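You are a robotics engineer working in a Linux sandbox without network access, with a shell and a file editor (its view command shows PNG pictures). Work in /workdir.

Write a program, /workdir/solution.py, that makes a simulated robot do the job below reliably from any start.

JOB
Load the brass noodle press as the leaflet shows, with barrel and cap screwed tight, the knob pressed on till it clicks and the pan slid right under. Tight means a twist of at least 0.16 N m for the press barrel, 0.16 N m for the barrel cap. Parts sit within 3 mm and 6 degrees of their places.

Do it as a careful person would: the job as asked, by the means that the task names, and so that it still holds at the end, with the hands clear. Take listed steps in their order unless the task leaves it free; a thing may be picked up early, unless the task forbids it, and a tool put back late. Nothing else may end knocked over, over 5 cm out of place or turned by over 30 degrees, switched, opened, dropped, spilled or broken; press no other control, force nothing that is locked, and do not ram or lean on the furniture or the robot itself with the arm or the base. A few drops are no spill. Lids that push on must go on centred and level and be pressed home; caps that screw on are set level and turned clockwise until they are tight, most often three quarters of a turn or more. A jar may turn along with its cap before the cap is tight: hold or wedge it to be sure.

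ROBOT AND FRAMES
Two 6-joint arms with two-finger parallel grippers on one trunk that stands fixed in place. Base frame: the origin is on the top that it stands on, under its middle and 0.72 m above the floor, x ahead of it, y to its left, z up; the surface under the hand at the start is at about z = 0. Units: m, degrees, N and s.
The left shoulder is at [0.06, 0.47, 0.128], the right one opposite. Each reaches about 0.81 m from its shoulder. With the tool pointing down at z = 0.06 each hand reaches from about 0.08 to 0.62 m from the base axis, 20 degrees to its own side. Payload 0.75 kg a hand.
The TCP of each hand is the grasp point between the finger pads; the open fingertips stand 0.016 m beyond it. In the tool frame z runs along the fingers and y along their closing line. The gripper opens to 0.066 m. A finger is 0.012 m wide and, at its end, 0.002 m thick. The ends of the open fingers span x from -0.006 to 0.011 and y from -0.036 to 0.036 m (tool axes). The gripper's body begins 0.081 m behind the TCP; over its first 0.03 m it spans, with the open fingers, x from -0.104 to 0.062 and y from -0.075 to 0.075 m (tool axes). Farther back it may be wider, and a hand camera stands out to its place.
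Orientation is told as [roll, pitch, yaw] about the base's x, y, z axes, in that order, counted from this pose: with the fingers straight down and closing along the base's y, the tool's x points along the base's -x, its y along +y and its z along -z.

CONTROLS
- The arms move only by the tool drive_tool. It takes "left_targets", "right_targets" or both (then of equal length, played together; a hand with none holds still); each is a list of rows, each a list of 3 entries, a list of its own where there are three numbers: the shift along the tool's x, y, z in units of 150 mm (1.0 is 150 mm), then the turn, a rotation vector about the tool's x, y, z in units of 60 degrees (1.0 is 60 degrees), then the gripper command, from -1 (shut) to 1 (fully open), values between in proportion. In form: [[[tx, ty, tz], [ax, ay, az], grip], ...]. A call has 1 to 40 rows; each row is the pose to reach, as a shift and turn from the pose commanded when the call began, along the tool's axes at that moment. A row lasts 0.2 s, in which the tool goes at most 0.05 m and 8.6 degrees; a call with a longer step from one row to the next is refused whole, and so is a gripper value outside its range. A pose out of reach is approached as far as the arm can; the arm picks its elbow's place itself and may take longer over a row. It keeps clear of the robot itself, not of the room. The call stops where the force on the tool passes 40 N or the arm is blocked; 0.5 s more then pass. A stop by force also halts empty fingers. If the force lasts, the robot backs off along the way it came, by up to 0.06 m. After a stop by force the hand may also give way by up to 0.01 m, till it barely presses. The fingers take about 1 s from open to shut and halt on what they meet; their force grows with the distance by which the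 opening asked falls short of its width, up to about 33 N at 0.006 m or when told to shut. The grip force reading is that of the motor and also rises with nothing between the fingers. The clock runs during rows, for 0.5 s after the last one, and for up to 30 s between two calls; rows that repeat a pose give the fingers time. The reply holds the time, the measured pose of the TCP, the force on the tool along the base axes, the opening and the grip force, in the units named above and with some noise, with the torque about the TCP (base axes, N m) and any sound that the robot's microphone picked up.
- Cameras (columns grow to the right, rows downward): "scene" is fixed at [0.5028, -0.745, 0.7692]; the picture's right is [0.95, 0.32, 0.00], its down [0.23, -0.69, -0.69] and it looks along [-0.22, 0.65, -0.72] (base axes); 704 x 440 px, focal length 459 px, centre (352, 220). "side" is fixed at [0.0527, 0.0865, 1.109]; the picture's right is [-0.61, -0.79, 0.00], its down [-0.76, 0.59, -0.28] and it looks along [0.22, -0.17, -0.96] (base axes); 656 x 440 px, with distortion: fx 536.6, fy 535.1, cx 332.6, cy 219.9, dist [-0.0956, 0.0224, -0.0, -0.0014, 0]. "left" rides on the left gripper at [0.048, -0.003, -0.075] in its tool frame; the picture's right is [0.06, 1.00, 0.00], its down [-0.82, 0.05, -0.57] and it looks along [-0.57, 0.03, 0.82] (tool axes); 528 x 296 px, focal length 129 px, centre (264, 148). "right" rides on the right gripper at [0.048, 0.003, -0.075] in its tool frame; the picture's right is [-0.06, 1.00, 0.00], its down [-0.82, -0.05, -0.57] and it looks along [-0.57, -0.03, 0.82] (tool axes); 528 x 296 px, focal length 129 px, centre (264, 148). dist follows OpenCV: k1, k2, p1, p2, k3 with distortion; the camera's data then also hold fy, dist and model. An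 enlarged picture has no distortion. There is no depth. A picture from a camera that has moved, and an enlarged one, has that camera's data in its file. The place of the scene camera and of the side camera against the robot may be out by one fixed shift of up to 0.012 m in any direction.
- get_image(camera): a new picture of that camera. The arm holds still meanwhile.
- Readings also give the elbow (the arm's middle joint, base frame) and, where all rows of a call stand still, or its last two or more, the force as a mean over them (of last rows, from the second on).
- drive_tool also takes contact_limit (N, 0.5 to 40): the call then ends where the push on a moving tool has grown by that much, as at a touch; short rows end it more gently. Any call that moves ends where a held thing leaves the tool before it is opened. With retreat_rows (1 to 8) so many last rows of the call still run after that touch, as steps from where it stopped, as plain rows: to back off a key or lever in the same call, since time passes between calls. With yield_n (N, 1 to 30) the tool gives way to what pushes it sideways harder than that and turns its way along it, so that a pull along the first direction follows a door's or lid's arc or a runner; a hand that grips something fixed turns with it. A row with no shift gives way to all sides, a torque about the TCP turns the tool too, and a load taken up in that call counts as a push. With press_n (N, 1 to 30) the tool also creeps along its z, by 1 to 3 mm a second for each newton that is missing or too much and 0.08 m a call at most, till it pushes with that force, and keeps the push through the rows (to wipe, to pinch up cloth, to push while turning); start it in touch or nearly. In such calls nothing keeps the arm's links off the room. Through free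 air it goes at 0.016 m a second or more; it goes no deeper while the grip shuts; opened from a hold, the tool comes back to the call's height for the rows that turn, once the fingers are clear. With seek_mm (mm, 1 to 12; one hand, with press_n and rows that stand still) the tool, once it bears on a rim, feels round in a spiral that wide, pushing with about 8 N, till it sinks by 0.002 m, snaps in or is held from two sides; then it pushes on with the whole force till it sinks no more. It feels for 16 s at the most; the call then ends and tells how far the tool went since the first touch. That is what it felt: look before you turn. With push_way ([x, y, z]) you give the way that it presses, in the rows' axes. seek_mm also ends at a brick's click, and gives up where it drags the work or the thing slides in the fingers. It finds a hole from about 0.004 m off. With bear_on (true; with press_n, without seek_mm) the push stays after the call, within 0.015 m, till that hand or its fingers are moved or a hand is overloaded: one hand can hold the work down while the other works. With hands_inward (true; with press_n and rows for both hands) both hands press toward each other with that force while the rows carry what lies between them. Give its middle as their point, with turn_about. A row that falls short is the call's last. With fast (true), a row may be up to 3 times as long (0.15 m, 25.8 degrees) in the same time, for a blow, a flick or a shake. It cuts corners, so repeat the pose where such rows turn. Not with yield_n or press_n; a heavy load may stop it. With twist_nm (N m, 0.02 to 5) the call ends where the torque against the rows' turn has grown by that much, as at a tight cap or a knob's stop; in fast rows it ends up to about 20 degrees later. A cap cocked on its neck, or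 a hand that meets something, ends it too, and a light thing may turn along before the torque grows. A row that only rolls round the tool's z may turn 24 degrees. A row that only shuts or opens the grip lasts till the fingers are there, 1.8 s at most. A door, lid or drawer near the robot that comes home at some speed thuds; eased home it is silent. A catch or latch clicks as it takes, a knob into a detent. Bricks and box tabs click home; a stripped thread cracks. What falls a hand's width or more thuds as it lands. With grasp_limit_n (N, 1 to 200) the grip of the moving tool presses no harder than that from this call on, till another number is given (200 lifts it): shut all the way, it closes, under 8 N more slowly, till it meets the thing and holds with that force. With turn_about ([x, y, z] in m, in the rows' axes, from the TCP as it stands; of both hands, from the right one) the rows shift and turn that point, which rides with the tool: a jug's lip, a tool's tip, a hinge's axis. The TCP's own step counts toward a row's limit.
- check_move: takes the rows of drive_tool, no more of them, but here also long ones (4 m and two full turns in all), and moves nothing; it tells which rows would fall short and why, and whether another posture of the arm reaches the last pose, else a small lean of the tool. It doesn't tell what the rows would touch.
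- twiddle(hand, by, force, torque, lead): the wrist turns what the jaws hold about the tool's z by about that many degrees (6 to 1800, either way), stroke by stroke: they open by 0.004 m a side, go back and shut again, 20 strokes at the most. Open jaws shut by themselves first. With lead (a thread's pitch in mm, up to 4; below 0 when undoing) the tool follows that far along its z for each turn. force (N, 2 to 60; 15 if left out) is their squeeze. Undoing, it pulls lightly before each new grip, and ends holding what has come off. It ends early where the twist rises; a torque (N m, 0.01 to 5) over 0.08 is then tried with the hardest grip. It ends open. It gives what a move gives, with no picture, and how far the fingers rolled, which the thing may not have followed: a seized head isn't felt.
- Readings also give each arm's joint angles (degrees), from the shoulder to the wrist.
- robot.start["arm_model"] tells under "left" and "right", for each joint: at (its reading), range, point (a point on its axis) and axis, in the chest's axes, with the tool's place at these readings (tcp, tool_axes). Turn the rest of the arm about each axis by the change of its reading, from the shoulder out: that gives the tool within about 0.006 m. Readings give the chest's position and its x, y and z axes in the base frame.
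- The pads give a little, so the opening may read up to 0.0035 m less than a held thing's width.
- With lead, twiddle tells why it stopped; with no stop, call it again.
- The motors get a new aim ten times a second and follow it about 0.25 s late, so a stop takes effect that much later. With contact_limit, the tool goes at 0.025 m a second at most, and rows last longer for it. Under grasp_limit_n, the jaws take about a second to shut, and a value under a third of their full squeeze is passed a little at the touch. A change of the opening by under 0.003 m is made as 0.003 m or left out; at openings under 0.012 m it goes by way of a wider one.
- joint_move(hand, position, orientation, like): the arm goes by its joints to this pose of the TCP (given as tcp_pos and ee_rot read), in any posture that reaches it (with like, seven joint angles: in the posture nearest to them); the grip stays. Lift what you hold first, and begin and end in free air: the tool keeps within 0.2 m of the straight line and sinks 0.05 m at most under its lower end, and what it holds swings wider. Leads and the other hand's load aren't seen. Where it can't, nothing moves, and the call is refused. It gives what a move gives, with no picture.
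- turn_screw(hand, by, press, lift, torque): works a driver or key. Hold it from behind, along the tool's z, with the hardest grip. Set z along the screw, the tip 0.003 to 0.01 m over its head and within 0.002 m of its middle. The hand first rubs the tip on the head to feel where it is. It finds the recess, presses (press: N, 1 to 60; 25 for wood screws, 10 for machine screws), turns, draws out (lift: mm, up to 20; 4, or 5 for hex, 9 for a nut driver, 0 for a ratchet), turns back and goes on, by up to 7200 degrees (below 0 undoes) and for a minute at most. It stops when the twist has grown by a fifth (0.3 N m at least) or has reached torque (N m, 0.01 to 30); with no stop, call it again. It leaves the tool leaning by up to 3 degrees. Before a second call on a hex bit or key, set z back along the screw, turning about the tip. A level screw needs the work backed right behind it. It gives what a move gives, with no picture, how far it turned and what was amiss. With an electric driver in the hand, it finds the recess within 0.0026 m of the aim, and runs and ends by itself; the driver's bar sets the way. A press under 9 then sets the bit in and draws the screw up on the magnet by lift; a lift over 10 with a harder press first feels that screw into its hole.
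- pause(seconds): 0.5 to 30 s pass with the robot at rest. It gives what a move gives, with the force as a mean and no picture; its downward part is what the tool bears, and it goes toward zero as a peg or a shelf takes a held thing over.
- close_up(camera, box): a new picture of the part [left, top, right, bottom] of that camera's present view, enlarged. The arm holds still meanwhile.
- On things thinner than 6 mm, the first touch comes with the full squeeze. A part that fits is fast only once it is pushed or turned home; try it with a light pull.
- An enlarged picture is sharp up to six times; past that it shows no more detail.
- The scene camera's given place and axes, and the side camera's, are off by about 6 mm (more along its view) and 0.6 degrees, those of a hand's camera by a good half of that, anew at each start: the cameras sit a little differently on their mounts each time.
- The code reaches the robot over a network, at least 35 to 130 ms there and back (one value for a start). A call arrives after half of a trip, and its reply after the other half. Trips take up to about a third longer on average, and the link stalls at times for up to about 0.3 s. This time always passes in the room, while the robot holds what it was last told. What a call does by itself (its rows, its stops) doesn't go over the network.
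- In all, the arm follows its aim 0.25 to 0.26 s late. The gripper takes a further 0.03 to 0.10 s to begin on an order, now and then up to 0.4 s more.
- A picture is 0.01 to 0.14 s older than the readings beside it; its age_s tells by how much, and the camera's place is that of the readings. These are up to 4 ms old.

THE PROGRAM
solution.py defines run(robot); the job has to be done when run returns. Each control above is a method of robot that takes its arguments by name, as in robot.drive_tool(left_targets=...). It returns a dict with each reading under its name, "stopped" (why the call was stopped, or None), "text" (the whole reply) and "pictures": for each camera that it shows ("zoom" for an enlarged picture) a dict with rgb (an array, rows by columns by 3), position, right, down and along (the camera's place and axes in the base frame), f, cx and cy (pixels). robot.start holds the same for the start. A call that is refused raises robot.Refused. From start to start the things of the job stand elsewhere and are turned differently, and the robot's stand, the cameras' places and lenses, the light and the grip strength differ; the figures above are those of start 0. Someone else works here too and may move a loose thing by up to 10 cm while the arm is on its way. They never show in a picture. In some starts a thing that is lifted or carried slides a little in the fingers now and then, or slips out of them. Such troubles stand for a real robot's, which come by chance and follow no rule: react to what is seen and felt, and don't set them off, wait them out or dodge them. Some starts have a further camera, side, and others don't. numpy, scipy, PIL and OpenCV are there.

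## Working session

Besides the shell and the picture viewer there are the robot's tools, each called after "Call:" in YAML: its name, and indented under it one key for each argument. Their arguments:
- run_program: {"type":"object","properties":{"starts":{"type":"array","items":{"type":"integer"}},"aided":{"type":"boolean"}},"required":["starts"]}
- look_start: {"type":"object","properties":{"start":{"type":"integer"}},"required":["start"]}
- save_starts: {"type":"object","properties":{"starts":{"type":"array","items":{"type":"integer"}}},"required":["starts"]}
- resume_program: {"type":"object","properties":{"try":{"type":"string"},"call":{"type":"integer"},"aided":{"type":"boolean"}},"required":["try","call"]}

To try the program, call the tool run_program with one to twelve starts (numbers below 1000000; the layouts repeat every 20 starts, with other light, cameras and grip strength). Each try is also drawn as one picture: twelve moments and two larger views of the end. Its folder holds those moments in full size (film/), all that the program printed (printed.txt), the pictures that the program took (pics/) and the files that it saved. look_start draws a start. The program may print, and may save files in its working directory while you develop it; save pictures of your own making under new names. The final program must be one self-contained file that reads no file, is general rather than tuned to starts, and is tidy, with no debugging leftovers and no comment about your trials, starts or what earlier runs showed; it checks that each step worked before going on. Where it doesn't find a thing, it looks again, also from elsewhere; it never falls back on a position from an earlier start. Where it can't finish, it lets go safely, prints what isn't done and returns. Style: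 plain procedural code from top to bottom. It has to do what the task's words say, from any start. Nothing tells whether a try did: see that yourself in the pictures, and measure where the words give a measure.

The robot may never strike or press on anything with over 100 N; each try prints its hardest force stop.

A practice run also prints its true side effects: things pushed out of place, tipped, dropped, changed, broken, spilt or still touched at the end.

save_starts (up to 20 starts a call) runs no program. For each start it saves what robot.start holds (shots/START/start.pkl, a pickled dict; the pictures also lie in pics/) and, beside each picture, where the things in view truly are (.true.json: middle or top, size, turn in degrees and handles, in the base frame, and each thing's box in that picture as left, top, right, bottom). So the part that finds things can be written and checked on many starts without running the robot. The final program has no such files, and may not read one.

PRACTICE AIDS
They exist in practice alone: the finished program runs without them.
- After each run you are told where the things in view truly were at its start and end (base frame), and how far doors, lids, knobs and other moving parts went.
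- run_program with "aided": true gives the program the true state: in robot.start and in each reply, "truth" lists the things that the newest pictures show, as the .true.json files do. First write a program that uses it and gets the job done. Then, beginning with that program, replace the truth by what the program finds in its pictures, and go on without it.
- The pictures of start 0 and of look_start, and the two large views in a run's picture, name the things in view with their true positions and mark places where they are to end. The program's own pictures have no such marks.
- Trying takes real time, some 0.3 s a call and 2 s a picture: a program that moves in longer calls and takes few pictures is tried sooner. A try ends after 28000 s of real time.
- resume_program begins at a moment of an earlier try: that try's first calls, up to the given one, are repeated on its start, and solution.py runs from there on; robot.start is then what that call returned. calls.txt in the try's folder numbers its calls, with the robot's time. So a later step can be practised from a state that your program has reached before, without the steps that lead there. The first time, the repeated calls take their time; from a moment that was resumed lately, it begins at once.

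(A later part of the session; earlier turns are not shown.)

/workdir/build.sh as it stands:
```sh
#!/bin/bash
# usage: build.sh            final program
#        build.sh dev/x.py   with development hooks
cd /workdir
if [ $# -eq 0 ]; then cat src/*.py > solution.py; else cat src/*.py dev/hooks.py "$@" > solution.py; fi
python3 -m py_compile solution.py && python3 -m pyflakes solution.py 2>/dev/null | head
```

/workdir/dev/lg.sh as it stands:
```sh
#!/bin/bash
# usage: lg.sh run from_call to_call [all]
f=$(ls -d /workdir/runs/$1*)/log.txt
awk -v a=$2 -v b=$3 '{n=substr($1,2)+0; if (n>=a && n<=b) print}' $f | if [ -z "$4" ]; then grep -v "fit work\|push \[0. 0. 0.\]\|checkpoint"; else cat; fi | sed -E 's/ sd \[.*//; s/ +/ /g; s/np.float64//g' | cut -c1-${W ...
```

View /workdir/dev/a.png

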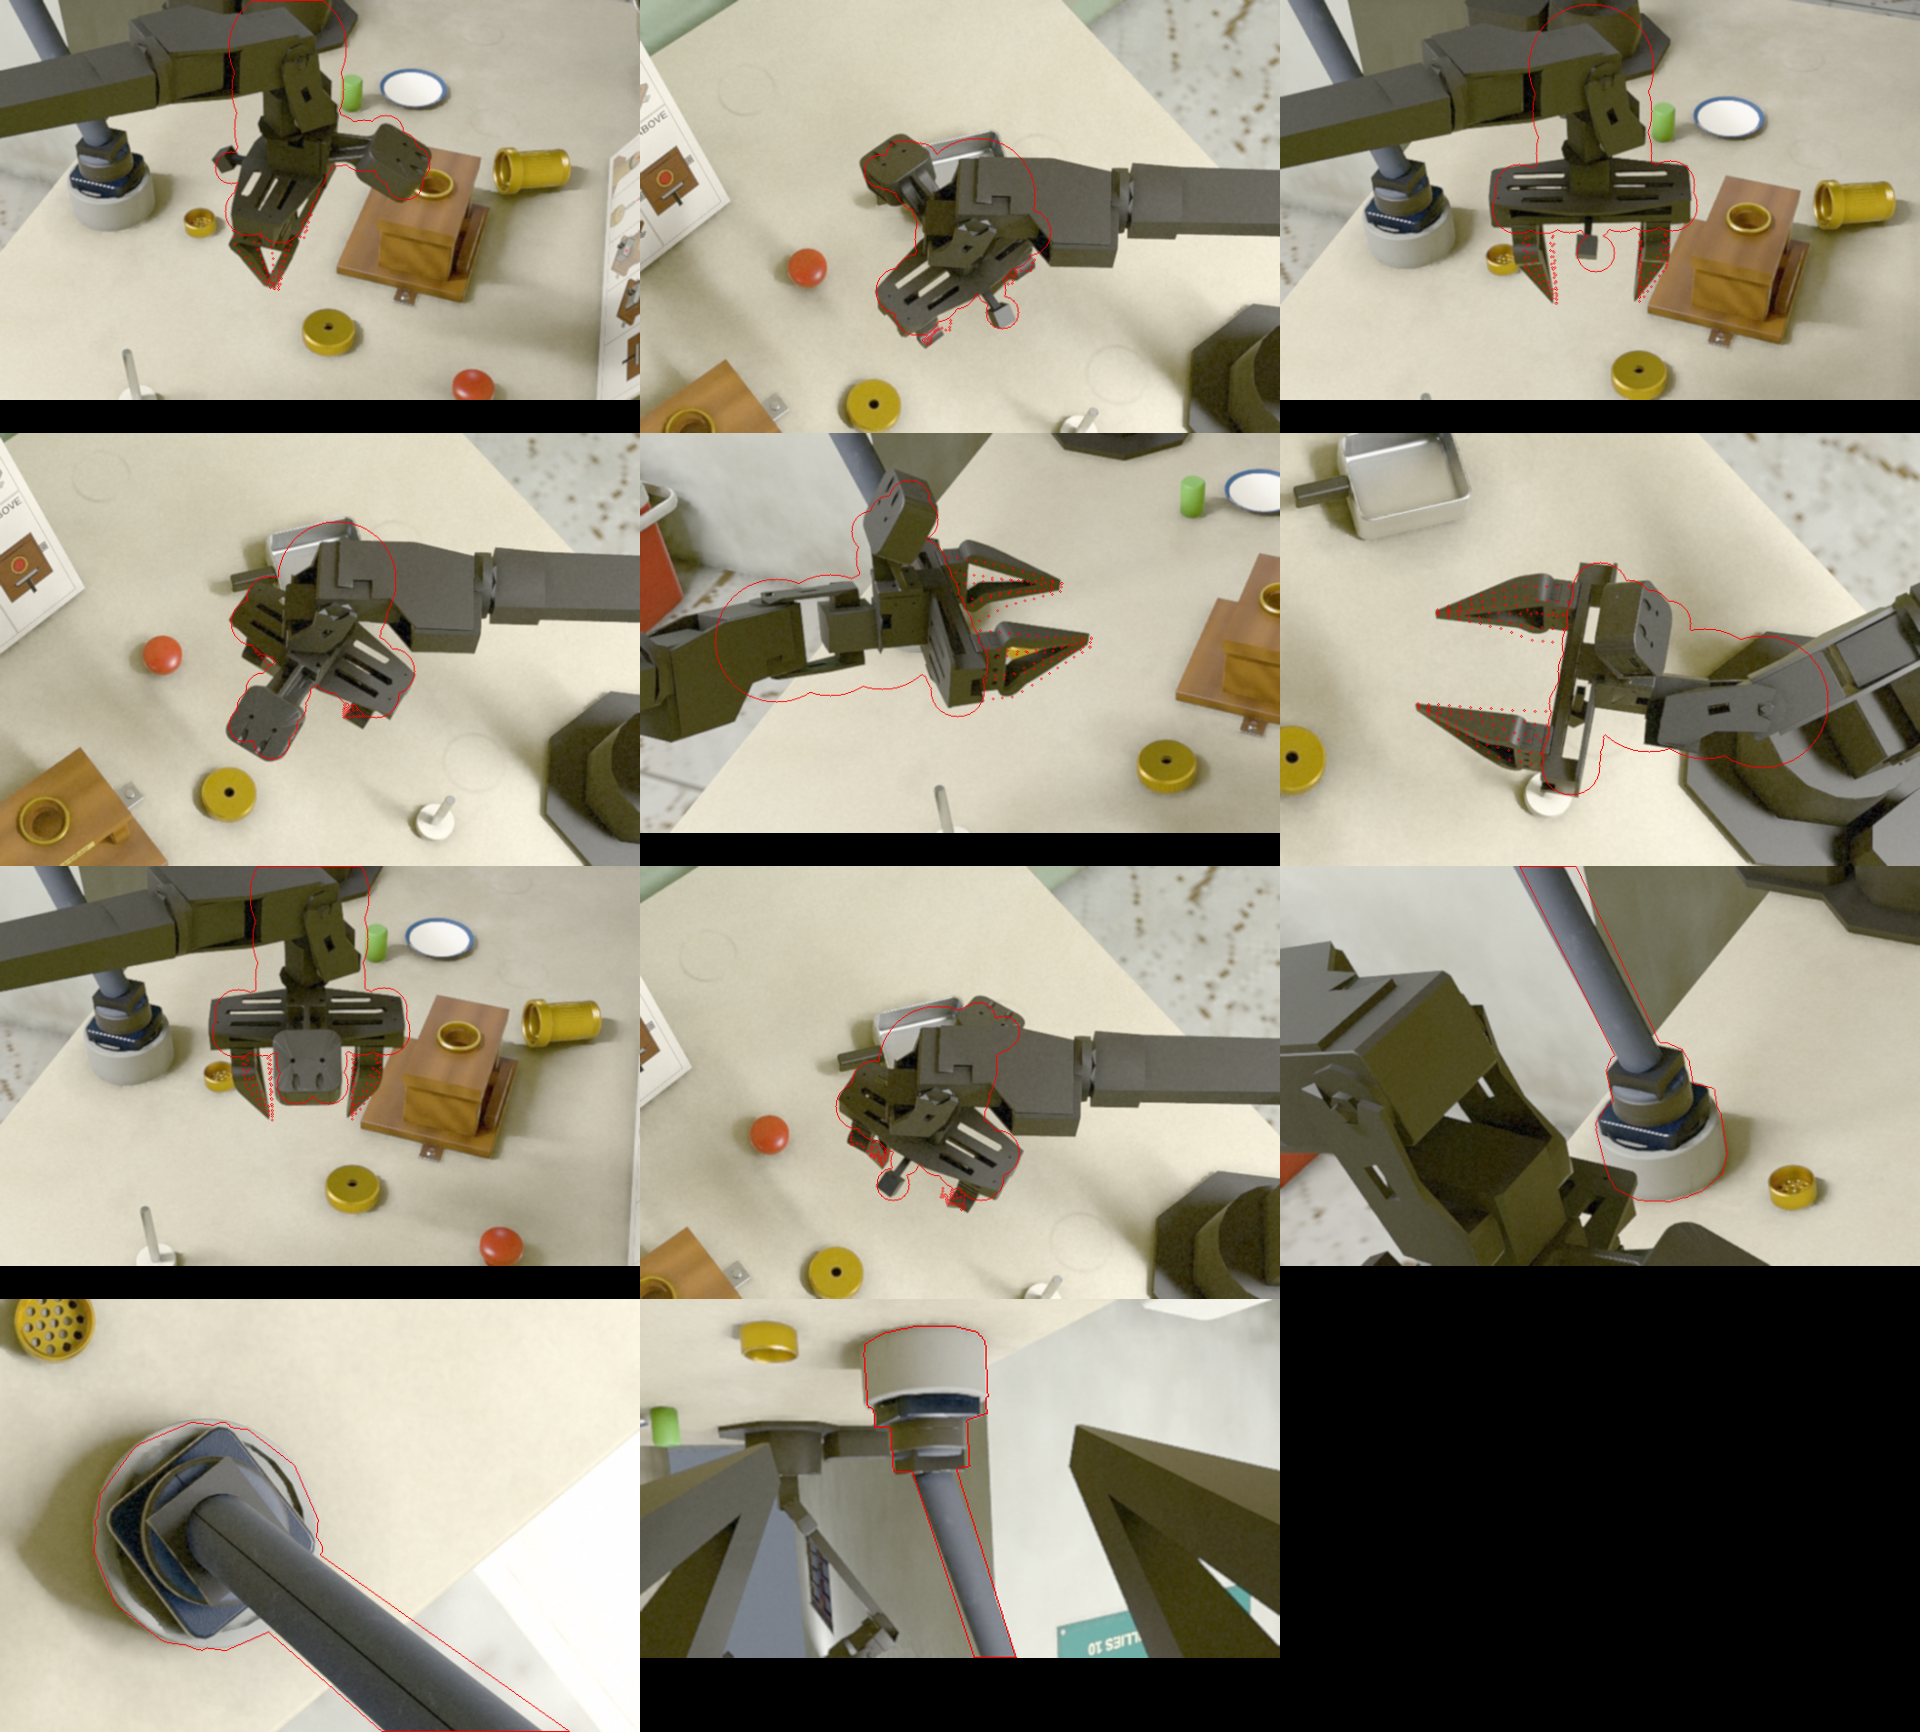

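```bash
cd /workdir && ./build.sh dev/dbg.py dev/whole.py && cat > dev/sum.sh <<'E'
#!/bin/bash
# usage: sum.sh run_prefix
for d in /workdir/runs/$1*; do echo "== $(basename $d)"; grep -h "PRINT\|Traceback\|Error\|END\|stopped in\|DONE pan\|DONE knob" $d/log.txt | sed -E 's/ +/ /g' | cut -c1-${W:-200}; done
E
chmod +x dev/sum.sh
```

```text
(no output)
```

Call:
run_program:
  starts: [41,49,50,43]
  aided: true

```text
start 41: the program ran to its end; ended at 1010 s after 1003 calls; force stops 0; side effects: none; picture: runs/037_start41/film.png
truly, at the start (base frame, m): die cup middle [0.183, 0.201, 0.009], turned 157.0 degrees; pandan dough middle [0.039, -0.082, 0.023], turned -102.0 degrees; piston middle [0.124, 0.083, 0.044], turned 42.0 degrees; catch pan middle [0.332, -0.373, 0.02], turned 180.0 degrees; press barrel middle [0.311, 0.057, 0.026], turned 93.0 degrees; barrel cap middle [0.024, -0.2, 0.009], turned 178.0 degrees; push knob middle [0.14, -0.241, 0.016], turned 57.0 degrees; leaflet middle [0.479, -0.05, 0.133], turned -87.0 degrees; flat dough saucer middle [0.09, 0.25, 0.003], turned -90.0 degrees; colander middle [0.47, 0.39, 0.063], turned -82.0 degrees
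truly, at the end (base frame, m): die cup middle [0.18, -0.05, 0.099], turned 149.0 degrees; pandan dough middle [0.18, -0.05, 0.116], turned -80.0 degrees; piston middle [0.18, -0.049, 0.182], turned 39.0 degrees; catch pan middle [0.095, -0.054, 0.034], turned -86.0 degrees; press barrel middle [0.18, -0.05, 0.13], turned 135.0 degrees; barrel cap middle [0.18, -0.05, 0.169], turned 145.0 degrees; push knob middle [0.18, -0.049, 0.23], turned 59.0 degrees; colander middle [0.47, 0.39, 0.063], turned -82.0 degrees; flat dough saucer middle [0.09, 0.25, 0.003], turned -90.0 degrees
Setback: the cap is not where it was.
Setback: the fingers do not get round the pan.
Setback: row 1 steps farther than a row can; nothing moved.
Setback: the fingers do not get round the pan.
Setback: the fingers do not get round the pan.
Setback: the fingers do not get round the pan.
Setback: the fingers do not get round the pan.
Setback: the fingers do not get round the pan.
Stopping: the pan could not be fitted. Not fitted: pan

start 49: the program ran to its end; ended at 838 s after 837 calls; force stops 0; side effects: none; picture: runs/037_start49/film.png
truly, at the start (base frame, m): die cup middle [0.124, -0.11, 0.009], turned 120.0 degrees; pandan dough middle [0.383, 0.336, 0.029], turned 82.0 degrees; piston middle [0.04, -0.147, 0.044], turned 20.0 degrees; catch pan middle [0.307, -0.44, 0.02], turned 91.0 degrees; press barrel middle [0.257, 0.136, 0.026], turned -174.0 degrees; barrel cap middle [0.307, -0.218, 0.009], turned -93.0 degrees; push knob middle [0.186, -0.365, 0.016], turned 63.0 degrees; flat dough saucer middle [0.362, 0.305, 0.003], turned -86.0 degrees; colander middle [0.62, 0.39, 0.063], turned -82.0 degrees; leaflet middle [0.533, -0.095, 0.133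], turned -85.0 degrees
truly, at the end (base frame, m): die cup middle [0.33, -0.05, 0.099], turned 98.0 degrees; pandan dough middle [0.331, -0.05, 0.116], turned 43.0 degrees; piston middle [0.33, -0.05, 0.182], turned -17.0 degrees; catch pan middle [0.302, -0.051, 0.034], turned -91.0 degrees; press barrel middle [0.33, -0.05, 0.13], turned 152.0 degrees; barrel cap middle [0.33, -0.05, 0.169], turned -94.0 degrees; push knob middle [0.33, -0.05, 0.23], turned -153.0 degrees; flat dough saucer middle [0.362, 0.305, 0.003], turned -86.0 degrees
Setback: the cap is not where it was.
The press is loaded.

start 50: the program ran to its end; ended at 937 s after 911 calls; force stops 0; side effects: none; picture: runs/037_start50/film.png
truly, at the start (base frame, m): die cup middle [0.322, 0.357, 0.009], turned -109.0 degrees; pandan dough middle [0.254, 0.376, 0.015], turned -33.0 degrees; piston middle [0.206, -0.057, 0.044], turned 68.0 degrees; catch pan middle [0.561, -0.31, 0.02], turned 169.0 degrees; press barrel middle [0.193, 0.128, 0.026], turned 121.0 degrees; barrel cap middle [0.183, -0.144, 0.009], turned -17.0 degrees; push knob middle [0.309, -0.302, 0.016], turned 52.0 degrees; flat dough saucer middle [0.215, 0.303, 0.003], turned -75.0 degrees; leaflet middle [0.511, 0.022, 0.133], turned -94.0 degrees; colander middle [0.62, 0.44, 0.063], turned -82.0 degrees
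truly, at the end (base frame, m): die cup middle [0.33, 0.0, 0.099], turned -151.0 degrees; pandan dough middle [0.329, -0.001, 0.116], turned -90.0 degrees; piston middle [0.33, 0.0, 0.182], turned 75.0 degrees; catch pan middle [0.301, 0.0, 0.034], turned -89.0 degrees; press barrel middle [0.33, 0.0, 0.13], turned -179.0 degrees; barrel cap middle [0.33, 0.0, 0.169], turned 36.0 degrees; push knob middle [0.33, 0.0, 0.23], turned 106.0 degrees; flat dough saucer middle [0.215, 0.303, 0.003], turned -75.0 degrees
The press is loaded.

start 43: the program ran to its end; ended at 878 s after 928 calls; force stops 0; side effects: none; picture: runs/037_start43/film.png
truly, at the start (base frame, m): die cup middle [0.442, 0.082, 0.009], turned -133.0 degrees; pandan dough middle [0.411, 0.389, 0.023], turned 63.0 degrees; piston middle [0.196, -0.21, 0.044], turned -25.0 degrees; catch pan middle [0.347, -0.259, 0.02], turned -134.0 degrees; press barrel middle [0.333, 0.26, 0.026], turned 15.0 degrees; barrel cap middle [0.321, -0.034, 0.009], turned -140.0 degrees; push knob middle [0.125, -0.097, 0.016], turned 167.0 degrees; flat dough saucer middle [0.24, 0.4, 0.003], turned -90.0 degrees; leaflet middle [0.634, 0.059, 0.133], turned -90.0 degrees
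truly, at the end (base frame, m): die cup middle [0.33, 0.1, 0.099], turned -161.0 degrees; pandan dough middle [0.33, 0.101, 0.116], turned 22.0 degrees; piston middle [0.33, 0.1, 0.182], turned -126.0 degrees; catch pan middle [0.302, 0.1, 0.034], turned -90.0 degrees; press barrel middle [0.33, 0.1, 0.13], turned 150.0 degrees; barrel cap middle [0.33, 0.1, 0.169], turned 100.0 degrees; push knob middle [0.33, 0.099, 0.23], turned -178.0 degrees; flat dough saucer middle [0.24, 0.4, 0.003], turned -90.0 degrees
Setback: the piston does not go into its place.
Setback: the pan does not seem to be right under the press.
The press is loaded.
```

```bash
cd /workdir; dev/sum.sh 037; n=$(grep "===== pan" runs/037_start41/log.txt | sed -E 's/\[([0-9]+) .*/\1/'); echo $n; dev/lg.sh 037_start41 $n $((n+125))
```

```text
== 037_start41
[396 385s] PRINT Setback: the cap is not where it was.
[673 640s] DONE knob truth ([0.18, -0.049, 0.23], 0, 59.0)
[692 657s] PRINT Setback: the fingers do not get round the pan.
[780 740s] PRINT Setback: row 1 steps farther than a row can; nothing moved.
[884 847s] PRINT Setback: the fingers do not get round the pan.
[912 887s] PRINT Setback: the fingers do not get round the pan.
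[940 923s] PRINT Setback: the fingers do not get round the pan.
[972 963s] PRINT Setback: the fingers do not get round the pan.
[998 998s] PRINT Setback: the fingers do not get round the pan.
[998 998s] PRINT Stopping: the pan could not be fitted. Not fitted: pan
[1003 1010s] END cpu 111
== 037_start43
[463 418s] PRINT Setback: the piston does not go into its place.
[797 742s] DONE knob truth ([0.33, 0.099, 0.23], 0, -178.0)
[883 817s] PRINT Setback: the pan does not seem to be right under the press.
[927 870s] DONE pan truth ([0.302, 0.1, 0.034], 0, -90.0)
[928 878s] PRINT The press is loaded.
[928 878s] END cpu 94
== 037_start49
[425 438s] PRINT Setback: the cap is not where it was.
[701 713s] DONE knob truth ([0.33, -0.05, 0.23], 0, -153.0)
[836 830s] DONE pan truth ([0.302, -0.051, 0.034], 0, -91.0)
[837 838s] PRINT The press is loaded.
[837 838s] END cpu 78
== 037_start50
[694 710s] DONE knob truth ([0.33, 0.0, 0.23], 0, 106.0)
[910 928s] DONE pan truth ([0.301, 0.0, 0.034], 0, -89.0)
[911 937s] PRINT The press is loaded.
[911 937s] END cpu 107
673
[673 640s] DONE knob truth ([0.18, -0.049, 0.23], 0, 59.0)
[673 640s] ===== pan cpu 63
[673 640s] PLAN pan right 14 14.999999999999998 None 0.2s
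[675 645s] fit pan 0.79 n139 moved [-0.94 2.15 -1.11] [-0.13 -0.11 0.16]
[677 647s] fit pan 0.85 n101 moved [ 0.32 -2.11 1.49] [-0.03 -0.29 0.09]
[681 650s] creep [13.95 9.42 10.45] -> [ 0.2 -0.72 0.17] rot [-2.8 4.76 3.14] in 4 elbow 123
[682 650s] fit pan 0.81 n109 moved [ 0.7 -0.22 0.48] [-0.27 -0.23 -0.4 ]
[688 655s] creep [-0.81 -0.61 26.93] -> [0.17 1.21 0.14] rot [-1.97 4.6 3.71] in 6 elbow 126
[689 655s] fit pan 0.79 n130 moved [-0.41 -0.62 0.57] [-0.1 0.06 -0.27]
[692 657s] creep [0.28 1.79 7.68] -> [0.68 1.58 7.36] rot [-2.34 4.25 3.53] in 3 elbow 126
[692 657s] PRINT Setback: the fingers do not get round the pan.
[717 685s] SURVEY {'pan': ([341.0, -397.0, 20.0], 0)} stand [179.29 -53.38]
[717 685s] PLAN pan right 14 14.999999999999998 None 0.2s
[719 693s] fit pan 0.69 n140 moved [-1.19 4.1 -1.65] [ 0.24 -0.04 -0.69]
[721 694s] fit pan 0.64 n112 moved [ 0.53 -2.17 1.1 ] [-0.01 -0.51 0.66]
[725 698s] creep [-0. 2.2 15.89] -> [-0.12 -0.53 -1.19] rot [-0.65 0.49 -0.51] in 4 elbow 125
[726 698s] fit pan 0.81 n98 moved [-0.05 -1.77 1.13] [-0.11 -0.33 -0.1 ]
[735 705s] creep [-0.03 1.19 24.73] -> [-1.42 -0.57 -2.13] rot [-1.19 1.02 -0.46] in 9 elbow 127
[736 705s] fit pan 0.76 n133 moved [-0.92 -1.21 0.34] [-0.28 0.47 -0.44]
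[740 708s] creep [-1.16 0.53 5.84] -> [ 0.34 -0.12 0.43] rot [-1.33 0.26 0.03] in 4 elbow 127
[741 709s] GRASP pan right opening 13.4 est [ 161.61 -319.92 20.65] truth ([0.342, -0.374, 0.02], 0, 178.0) tilt 6
[780 740s] PRINT Setback: row 1 steps farther than a row can; nothing moved.
[789 752s] creep [-0.38 -0.64 15.88] -> [-2.45 2.71 10.48] rot [ 0.21 -0.33 -0.18] in 3 elbow 139
```

View /workdir/runs/037_start41/film.png

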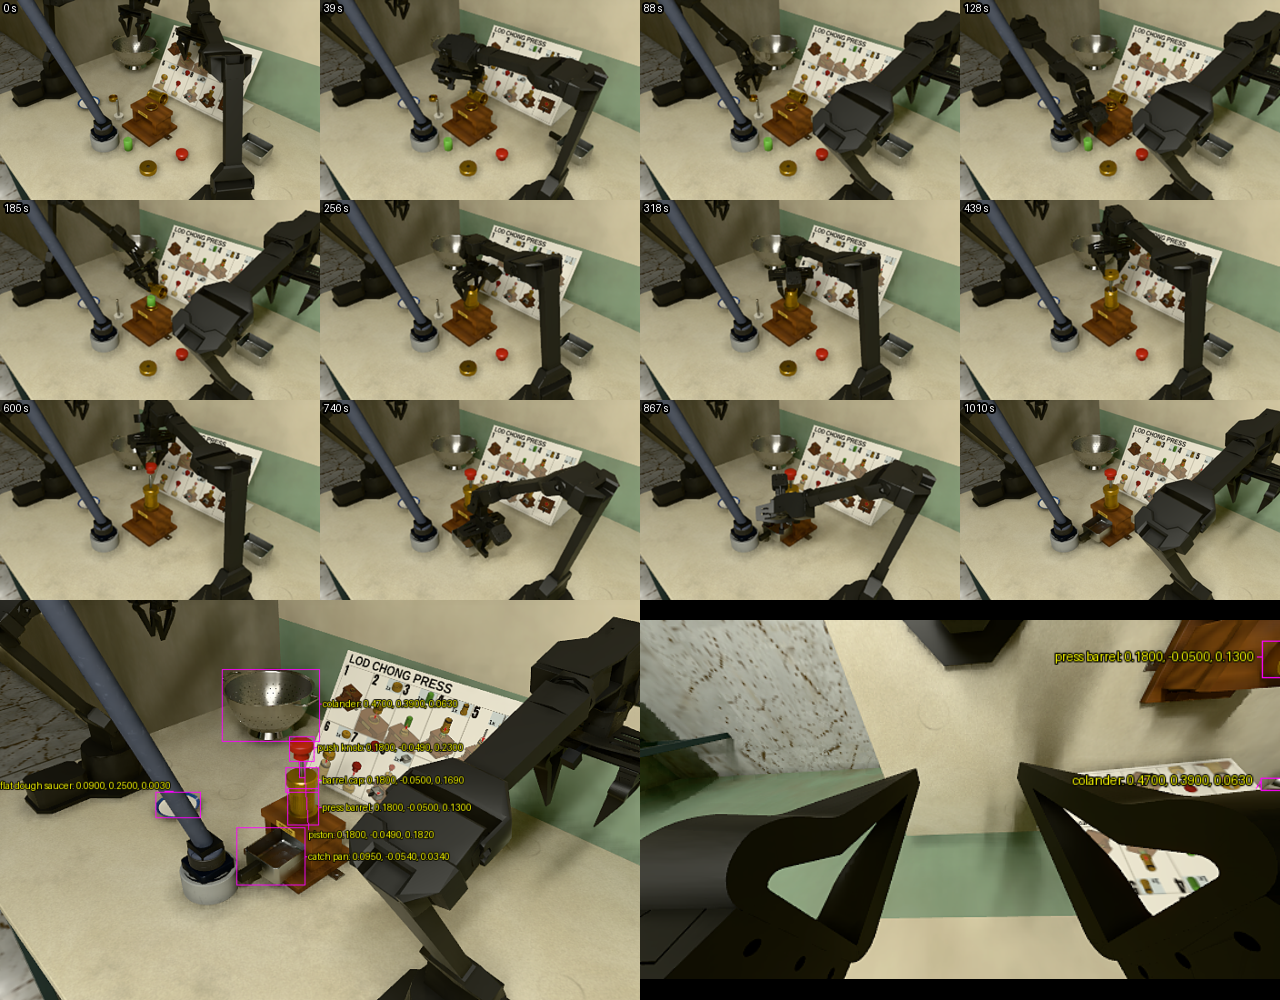

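```bash
cd /workdir && wc -l src/*.py && cat src/1_geom.py src/4_arm.py
```

```text
   99 src/1_geom.py
  120 src/2_shapes.py
  268 src/3_vision.py
  239 src/4_arm.py
  151 src/5_room.py
  205 src/6_look.py
  156 src/7_find.py
  252 src/8_handle.py
  399 src/9_job.py
 1889 total
"""Loads the brass noodle press in the leaflet's order: die cup, dough, barrel,
piston, cap, knob, pan.

Everything is found by fitting the outlines of small 3D models to the pictures.
The stand is fixed to the table, so its outline also tells where each hand
truly is. Poses are 4 x 4 matrices in the base frame; lengths are in metres
(model shapes in millimetres) and angles in radians.
"""
from functools import lru_cache

import cv2
import numpy as np
from scipy.optimize import least_squares
from scipy.spatial.transform import Rotation

MM = 0.001
DEG = np.pi / 180
X, Y, Z = range(3)


# ---------------------------------------------------------------- poses

def norm(v):
    return np.linalg.norm(v, axis=-1)


def unit(v):
    return v / np.maximum(norm(v), 1e-12)[..., None]


def ramp(value, zero, one):
    return np.clip((value - zero) / (one - zero), 0, 1)


def shift(x, y, z):
    x, y, z = np.broadcast_arrays(x, y, z)
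    pose = np.tile(np.eye(4), x.shape + (1, 1))
    pose[..., :3, 3] = np.stack([x, y, z], -1)
    return pose


def turn(axis, angle):
    i, j = (axis + 1) % 3, (axis + 2) % 3
    pose = np.tile(np.eye(4), np.shape(angle) + (1, 1))
    pose[..., i, i] = pose[..., j, j] = np.cos(angle)
    pose[..., j, i] = np.sin(angle)
    pose[..., i, j] = -np.sin(angle)
    return pose


def from_vector(vector):
    """The pose made of a shift and a rotation vector."""
    pose = shift(*vector[:3])
    pose[:3, :3] = Rotation.from_rotvec(vector[3:]).as_matrix()
    return pose


def to_vector(pose):
    return np.r_[pose[:3, 3], Rotation.from_matrix(pose[:3, :3]).as_rotvec()]


def inv(pose):
    return np.linalg.inv(pose)


def apply(pose, points):
    points = np.asarray(points, float)
    if pose.ndim == 2:
        return points @ pose[:3, :3].T + pose[:3, 3]
    return points @ np.swapaxes(pose[..., :3, :3], -1, -2) + pose[..., None, :3, 3]


def lean_of(pose):
    """The angle between a pose's z axis and the vertical."""
    return np.arccos(np.clip(pose[..., 2, 2], -1, 1))


def heading_of(pose):
    return np.arctan2(pose[..., 1, 0], pose[..., 0, 0])


def levelled(pose):
    """The pose stood upright by the shortest turn about its origin."""
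    axis = np.cross(pose[:3, Z], [0, 0, 1.0])
    out = from_vector(np.r_[0, 0, 0, unit(axis) * lean_of(pose)]) @ pose
    out[:3, 3] = pose[:3, 3]
    return out


def raised(pose, height):
    return shift(0, 0, height) @ pose


DOWN = turn(Y, np.pi)


def hand_pose(x, y, z, heading=0.0, tilt=0.0):
    """Fingers down, then swung by tilt toward the heading."""
    return shift(x, y, z) @ turn(Z, heading) @ turn(Y, -tilt) @ DOWN


# ---------------------------------------------------------------- arms

SIDE = {"left": 1, "right": -1}
UPPER_ARM, FOREARM, HAND_LENGTH, ELBOW_KINK = 0.30594, 0.3, 0.1998, np.arctan2(0.06, 0.3)
LOWEST = np.array([-150, -90, 17, -150, 14, -170]) * DEG
HIGHEST = np.array([150, 62, 160, 150, 122, 170]) * DEG
FRICTION = np.array([0.16, 0.8, 0.5, 0.12, 0.24, 0.13]) * DEG
STIFFNESS = np.array([43, 265, 227, 10, 37, 10.4])
OPEN = 0.066
PAD = np.array([0.0027, 0, 0.009])


class Setback(Exception):
    """A step did not go as planned."""


def links(arm, joints):
    """The frames of forearm (at the elbow) and tool."""
    swing, shoulder, elbow, twist, bend, roll = np.moveaxis(joints, -1, 0)
    forearm = (shift(*arm["shoulder"]) @ turn(Z, swing) @ turn(Y, shoulder + ELBOW_KINK)
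               @ shift(0, 0, UPPER_ARM) @ turn(Y, elbow - ELBOW_KINK))
    return forearm, (forearm @ shift(0, 0, FOREARM) @ turn(Z, twist) @ turn(Y, bend)
                     @ turn(Z, roll) @ shift(0, 0, HAND_LENGTH))


def tool_at(arm, joints):
    return links(arm, joints)[1]


def joints_for(arm, tool):
    """The joint angles that give a tool pose; beyond reach, those of the stretched arm."""
    wrist = tool[..., :3, 3] - tool[..., :3, Z] * HAND_LENGTH - arm["shoulder"]
    swing = np.arctan2(wrist[..., Y], wrist[..., X])
    elbow = np.arccos(np.clip((norm(wrist) ** 2 - UPPER_ARM ** 2 - FOREARM ** 2) / (2 * UPPER_ARM * FOREARM), -1, 1))
    shoulder = (np.arctan2(norm(wrist[..., :2]), wrist[..., Z])
                - np.arctan2(FOREARM * np.sin(elbow), UPPER_ARM + FOREARM * np.cos(elbow)))
    rest = turn(Y, -shoulder - elbow) @ turn(Z, -swing) @ tool
    return np.stack([swing, shoulder - ELBOW_KINK, elbow + ELBOW_KINK, np.arctan2(rest[..., 1, 2], rest[..., 0, 2]),
                     lean_of(rest), np.arctan2(rest[..., 2, 1], -rest[..., 2, 0])], -1)


def slack(arm, joints):
    """How far the joints stay from the ends of their useful ranges; below 0 is out of reach."""
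    read = joints - arm["offsets"]
    margin = np.minimum(read - LOWEST, HIGHEST - read)
    margin[..., 2] = np.minimum(margin[..., 2], joints[..., 2] - LOWEST[2])
    return margin.min(-1)


def read_pose(reply, hand):
    angles = Rotation.from_euler("xyz", reply[hand + "_ee_rot"], degrees=True)
    return from_vector(np.r_[reply[hand + "_tcp_pos"], angles.as_rotvec()]) @ DOWN


def new_arm(robot, hand):
    start = robot.start
    shoulder = np.add(start["arm_model"][hand]["point"][1], start["chest position"])
    picture = start["pictures"][hand]
    arm = dict(robot=robot, hand=hand, shoulder=shoulder, offsets=np.zeros(6), mount=np.eye(4),
               camera=inv(read_pose(start, hand)) @ told_pose(picture), cast=colour_cast(picture),
               sightings=[], tips=None, way=np.zeros(6), drift=np.zeros(6), asked=OPEN, held=None, gripped=0.0,
               command=None)
    take_readings(arm, start)
    return arm


def take_readings(arm, reply):
    arm["read"] = joints_for(arm, read_pose(reply, arm["hand"]))
    arm["opening"] = reply[arm["hand"] + "_grip_width"]


def true_joints(arm):
    return arm["read"] + arm["offsets"]


def true_tool(arm):
    return tool_at(arm, true_joints(arm))


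def lead(arm, joints, way):
    """How far the command must lie beyond the joints, against gravity and friction."""
    forearm = -0.46 * DEG * np.sin(joints[1] + joints[2])
    sag = np.array([0, forearm - 1.25 * DEG * np.sin(joints[1] + ELBOW_KINK), forearm, 0, 0, 0])
    return sag + arm["drift"] + FRICTION * way


def guess_command(arm):
    """After a call that set the command by itself, takes it to be what holds the arm here."""
    arm["way"] = np.zeros(6)
    arm["command"] = arm["read"] + lead(arm, arm["read"], arm["way"])


def reset_command(arm):
    """In free air, gives the arm a known command at the place where it is."""
    arm["drift"] = np.zeros(6)
    guess_command(arm)
    pose = tool_at(arm, arm["command"])
    angles = Rotation.from_matrix((pose @ DOWN)[:3, :3]).as_euler("xyz", degrees=True)
    take_readings(arm, arm["robot"].joint_move(hand=arm["hand"], position=pose[:3, 3].tolist(),
                                               orientation=angles.tolist()))


def has_lost(arm):
    return arm["held"] is not None and arm["opening"] < 0.6 * arm["gripped"]


def drive(arm, commands, **options):
    """Plays commanded joint angles, one row each, and returns the last reply."""
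    for first in range(0, len(commands), 40):
        rows, part = [], commands[first:first + 40]
        for pose in inv(tool_at(arm, arm["command"])) @ tool_at(arm, np.array(part)):
            vector = to_vector(pose)
            rows.append([(vector[:3] / 0.15).tolist(), (vector[3:] / (60 * DEG)).tolist(),
                         float(2 * arm["asked"] / OPEN - 1)])
        reply = arm["robot"].drive_tool(**{arm["hand"] + "_targets": rows}, **options)
        take_readings(arm, reply)
        arm["command"] = part[-1]
        if reply["stopped"]:
            guess_command(arm)
            break
    if has_lost(arm):
        raise Setback(f"the {arm['held'][0]} slipped out of the fingers")
    return reply


def steps_between(arm, first, last, stride):
    """Joint angles from first (left out) to last, with the tool moving by stride at most."""
    count = 1
    while True:
        path = first + np.linspace(0, 1, count + 1)[:, None] * (last - first)
        poses = tool_at(arm, path)
        moves = np.array([to_vector(step) for step in inv(poses[:-1]) @ poses[1:]])
        excess = max(norm(moves[:, :3]).max() / stride, norm(moves[:, 3:]).max() / (7.5 * DEG))
        if excess <= 1:
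            return list(path[1:])
        count = max(count + 1, int(count * excess))


def follow(arm, path, stride=0.04, free=True, **options):
    """Moves through true joint angles. In free air it also learns how the joints trail."""
    commands, before, begin = [arm["command"]], arm["read"], arm["read"]
    for joints in np.array(path) - arm["offsets"]:
        moving = abs(joints - before) > 0.02 * DEG
        arm["way"] = np.where(moving, np.sign(joints - before), 0.5 * arm["way"])
        command = joints + lead(arm, joints, arm["way"])
        taut = before + lead(arm, before, arm["way"])
        if norm(joints - before) > 3 * DEG and norm(taut - commands[-1]) > 0.7 * DEG:
            commands += steps_between(arm, commands[-1], taut, 0.04)
        commands += steps_between(arm, commands[-1], command, stride if len(commands) > 1 else max(stride, 0.025))
        before = joints
    reply = drive(arm, commands[1:], **options)
    if reply["stopped"] and free:
        raise Setback(f"the {arm['hand']} arm was stopped: {reply['stopped']}")
    if free:
        short = np.where(moving, joints - arm["read"], 0)
        arm["drift"] = np.clip(arm["drift"] + 0.4 * short, -0.8 * DEG, 0.8 * DEG)
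    return reply


def straight(arm, goal, begin=None):
    """True joint angles along the straight line from the tool's pose to the goal."""
    begin = true_tool(arm) if begin is None else begin
    vector = to_vector(inv(begin) @ goal)
    count = int(max(norm(vector[:3]) / 0.015, norm(vector[3:]) / (5 * DEG))) + 1
    return joints_for(arm, np.array([begin @ from_vector(vector * (k + 1) / count) for k in range(count)]))


def go_straight(arm, goal, stride=0.025, **options):
    return follow(arm, straight(arm, goal), stride, **options)


def steer(arm, move, point):
    """Shifts the command for a point of the tool. The wrist, which sticks least, makes the level part."""
    joints, tool = true_joints(arm), true_tool(arm)
    wrist = apply(tool, [0, 0, -HAND_LENGTH])
    lever = apply(tool, point) - wrist
    swing = np.array([-move[Y], move[X], 0]) / lever[Z]
    swung = shift(*wrist) @ from_vector(np.r_[0, 0, move[Z] - np.cross(swing, lever)[Z], swing]) @ shift(*-wrist) @ tool
    step, before = joints_for(arm, swung) - joints, arm["way"]
    arm["way"] = np.where((abs(step) > 0.1 * DEG) & [0, 1, 1, 0, 0, 0] & (move[Z] < 0), np.sign(step), before)
    return drive(arm, [arm["command"] + step + 0.6 * FRICTION * (arm["way"] - before)])


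def creep(arm, goal, point, gate=0.0, step=0.002, give=0.006):
    """Lowers a point of the tool in short steps to where the goal has it. Returns the height left.

    The point is kept on the goal's vertical, the more strictly the nearer it comes to the
    gate's height over the goal. The descent ends where the tool falls behind by give.
    """
    target, behind, waits = apply(goal, point), 0.0, 0
    while True:
        off = apply(true_tool(arm), point) - target
        if off[Z] < 0.0007 or behind > give:
            return off[Z]
        astray = norm(off[:2]) > 0.0008 + 0.3 * abs(off[Z] - gate) and off[Z] > gate - 0.002 and waits < 4
        waits = waits + 1 if astray else 0
        down = 0.0 if astray else min(max(step, 0.3 * abs(off[Z] - gate)), 3 * step, max(off[Z], 0.0012))
        gain = 0.4 + 0.5 * ramp(norm(off[:2]), 0.0007, 0.002) if off[Z] > gate - 0.002 else 0.3
        if steer(arm, np.r_[-gain * off[:2], -down], point)["stopped"]:
            raise Setback(f"the {arm['hand']} hand ran into something")
        behind = max(behind + down - (off[Z] + target[Z] - apply(true_tool(arm), point)[Z]), -0.002)


def close_in(arm, goal):
    """Goes to a pose in free air and makes up for what the joints fall short."""
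    go_straight(arm, goal, 0.012)
    for _ in range(4):
        if norm(true_tool(arm)[:3, 3] - goal[:3, 3]) > 0.0015:
            drive(arm, [arm["command"] + 0.7 * (joints_for(arm, goal) - true_joints(arm))])


def push(arm, joints, force, stride=0.02):
    """Sets the command so far beyond true joint angles that the pads, if held there, push with a force."""
    pads = apply(tool_at(arm, joints + 1e-4 * np.eye(7, 6)), [PAD])[:, 0]
    command = joints - arm["offsets"] + lead(arm, joints, 0) + (pads[:6] - pads[6]) / 1e-4 @ force / STIFFNESS
    arm["way"] = np.zeros(6)
    return drive(arm, steps_between(arm, arm["command"], command, stride) + [command])


def relax(arm):
    """Takes back whatever the arm is pushing with."""
    push(arm, true_joints(arm), np.zeros(3))


def roll(arm, angle):
    """Turns the last joint alone. Returns the twist that it then bears."""
    count = int(abs(angle) / (20 * DEG)) + 1
    reply = drive(arm, [arm["command"] + np.eye(6)[5] * angle * (k + 1) / count for k in range(count)])
    if reply["stopped"]:
        raise Setback(f"the {arm['hand']} wrist was stopped: {reply['stopped']}")
    return 0.5 * (reply[arm["hand"] + "_moment"][Z] + STIFFNESS[5] * (arm["command"] - arm["read"])[5])


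def set_grip(arm, opening, force=200):
    """Opens or shuts the fingers with the arm at rest."""
    arm["asked"] = float(np.clip(opening, 0, OPEN))
    return drive(arm, [arm["command"]] * 2, grasp_limit_n=force)
```

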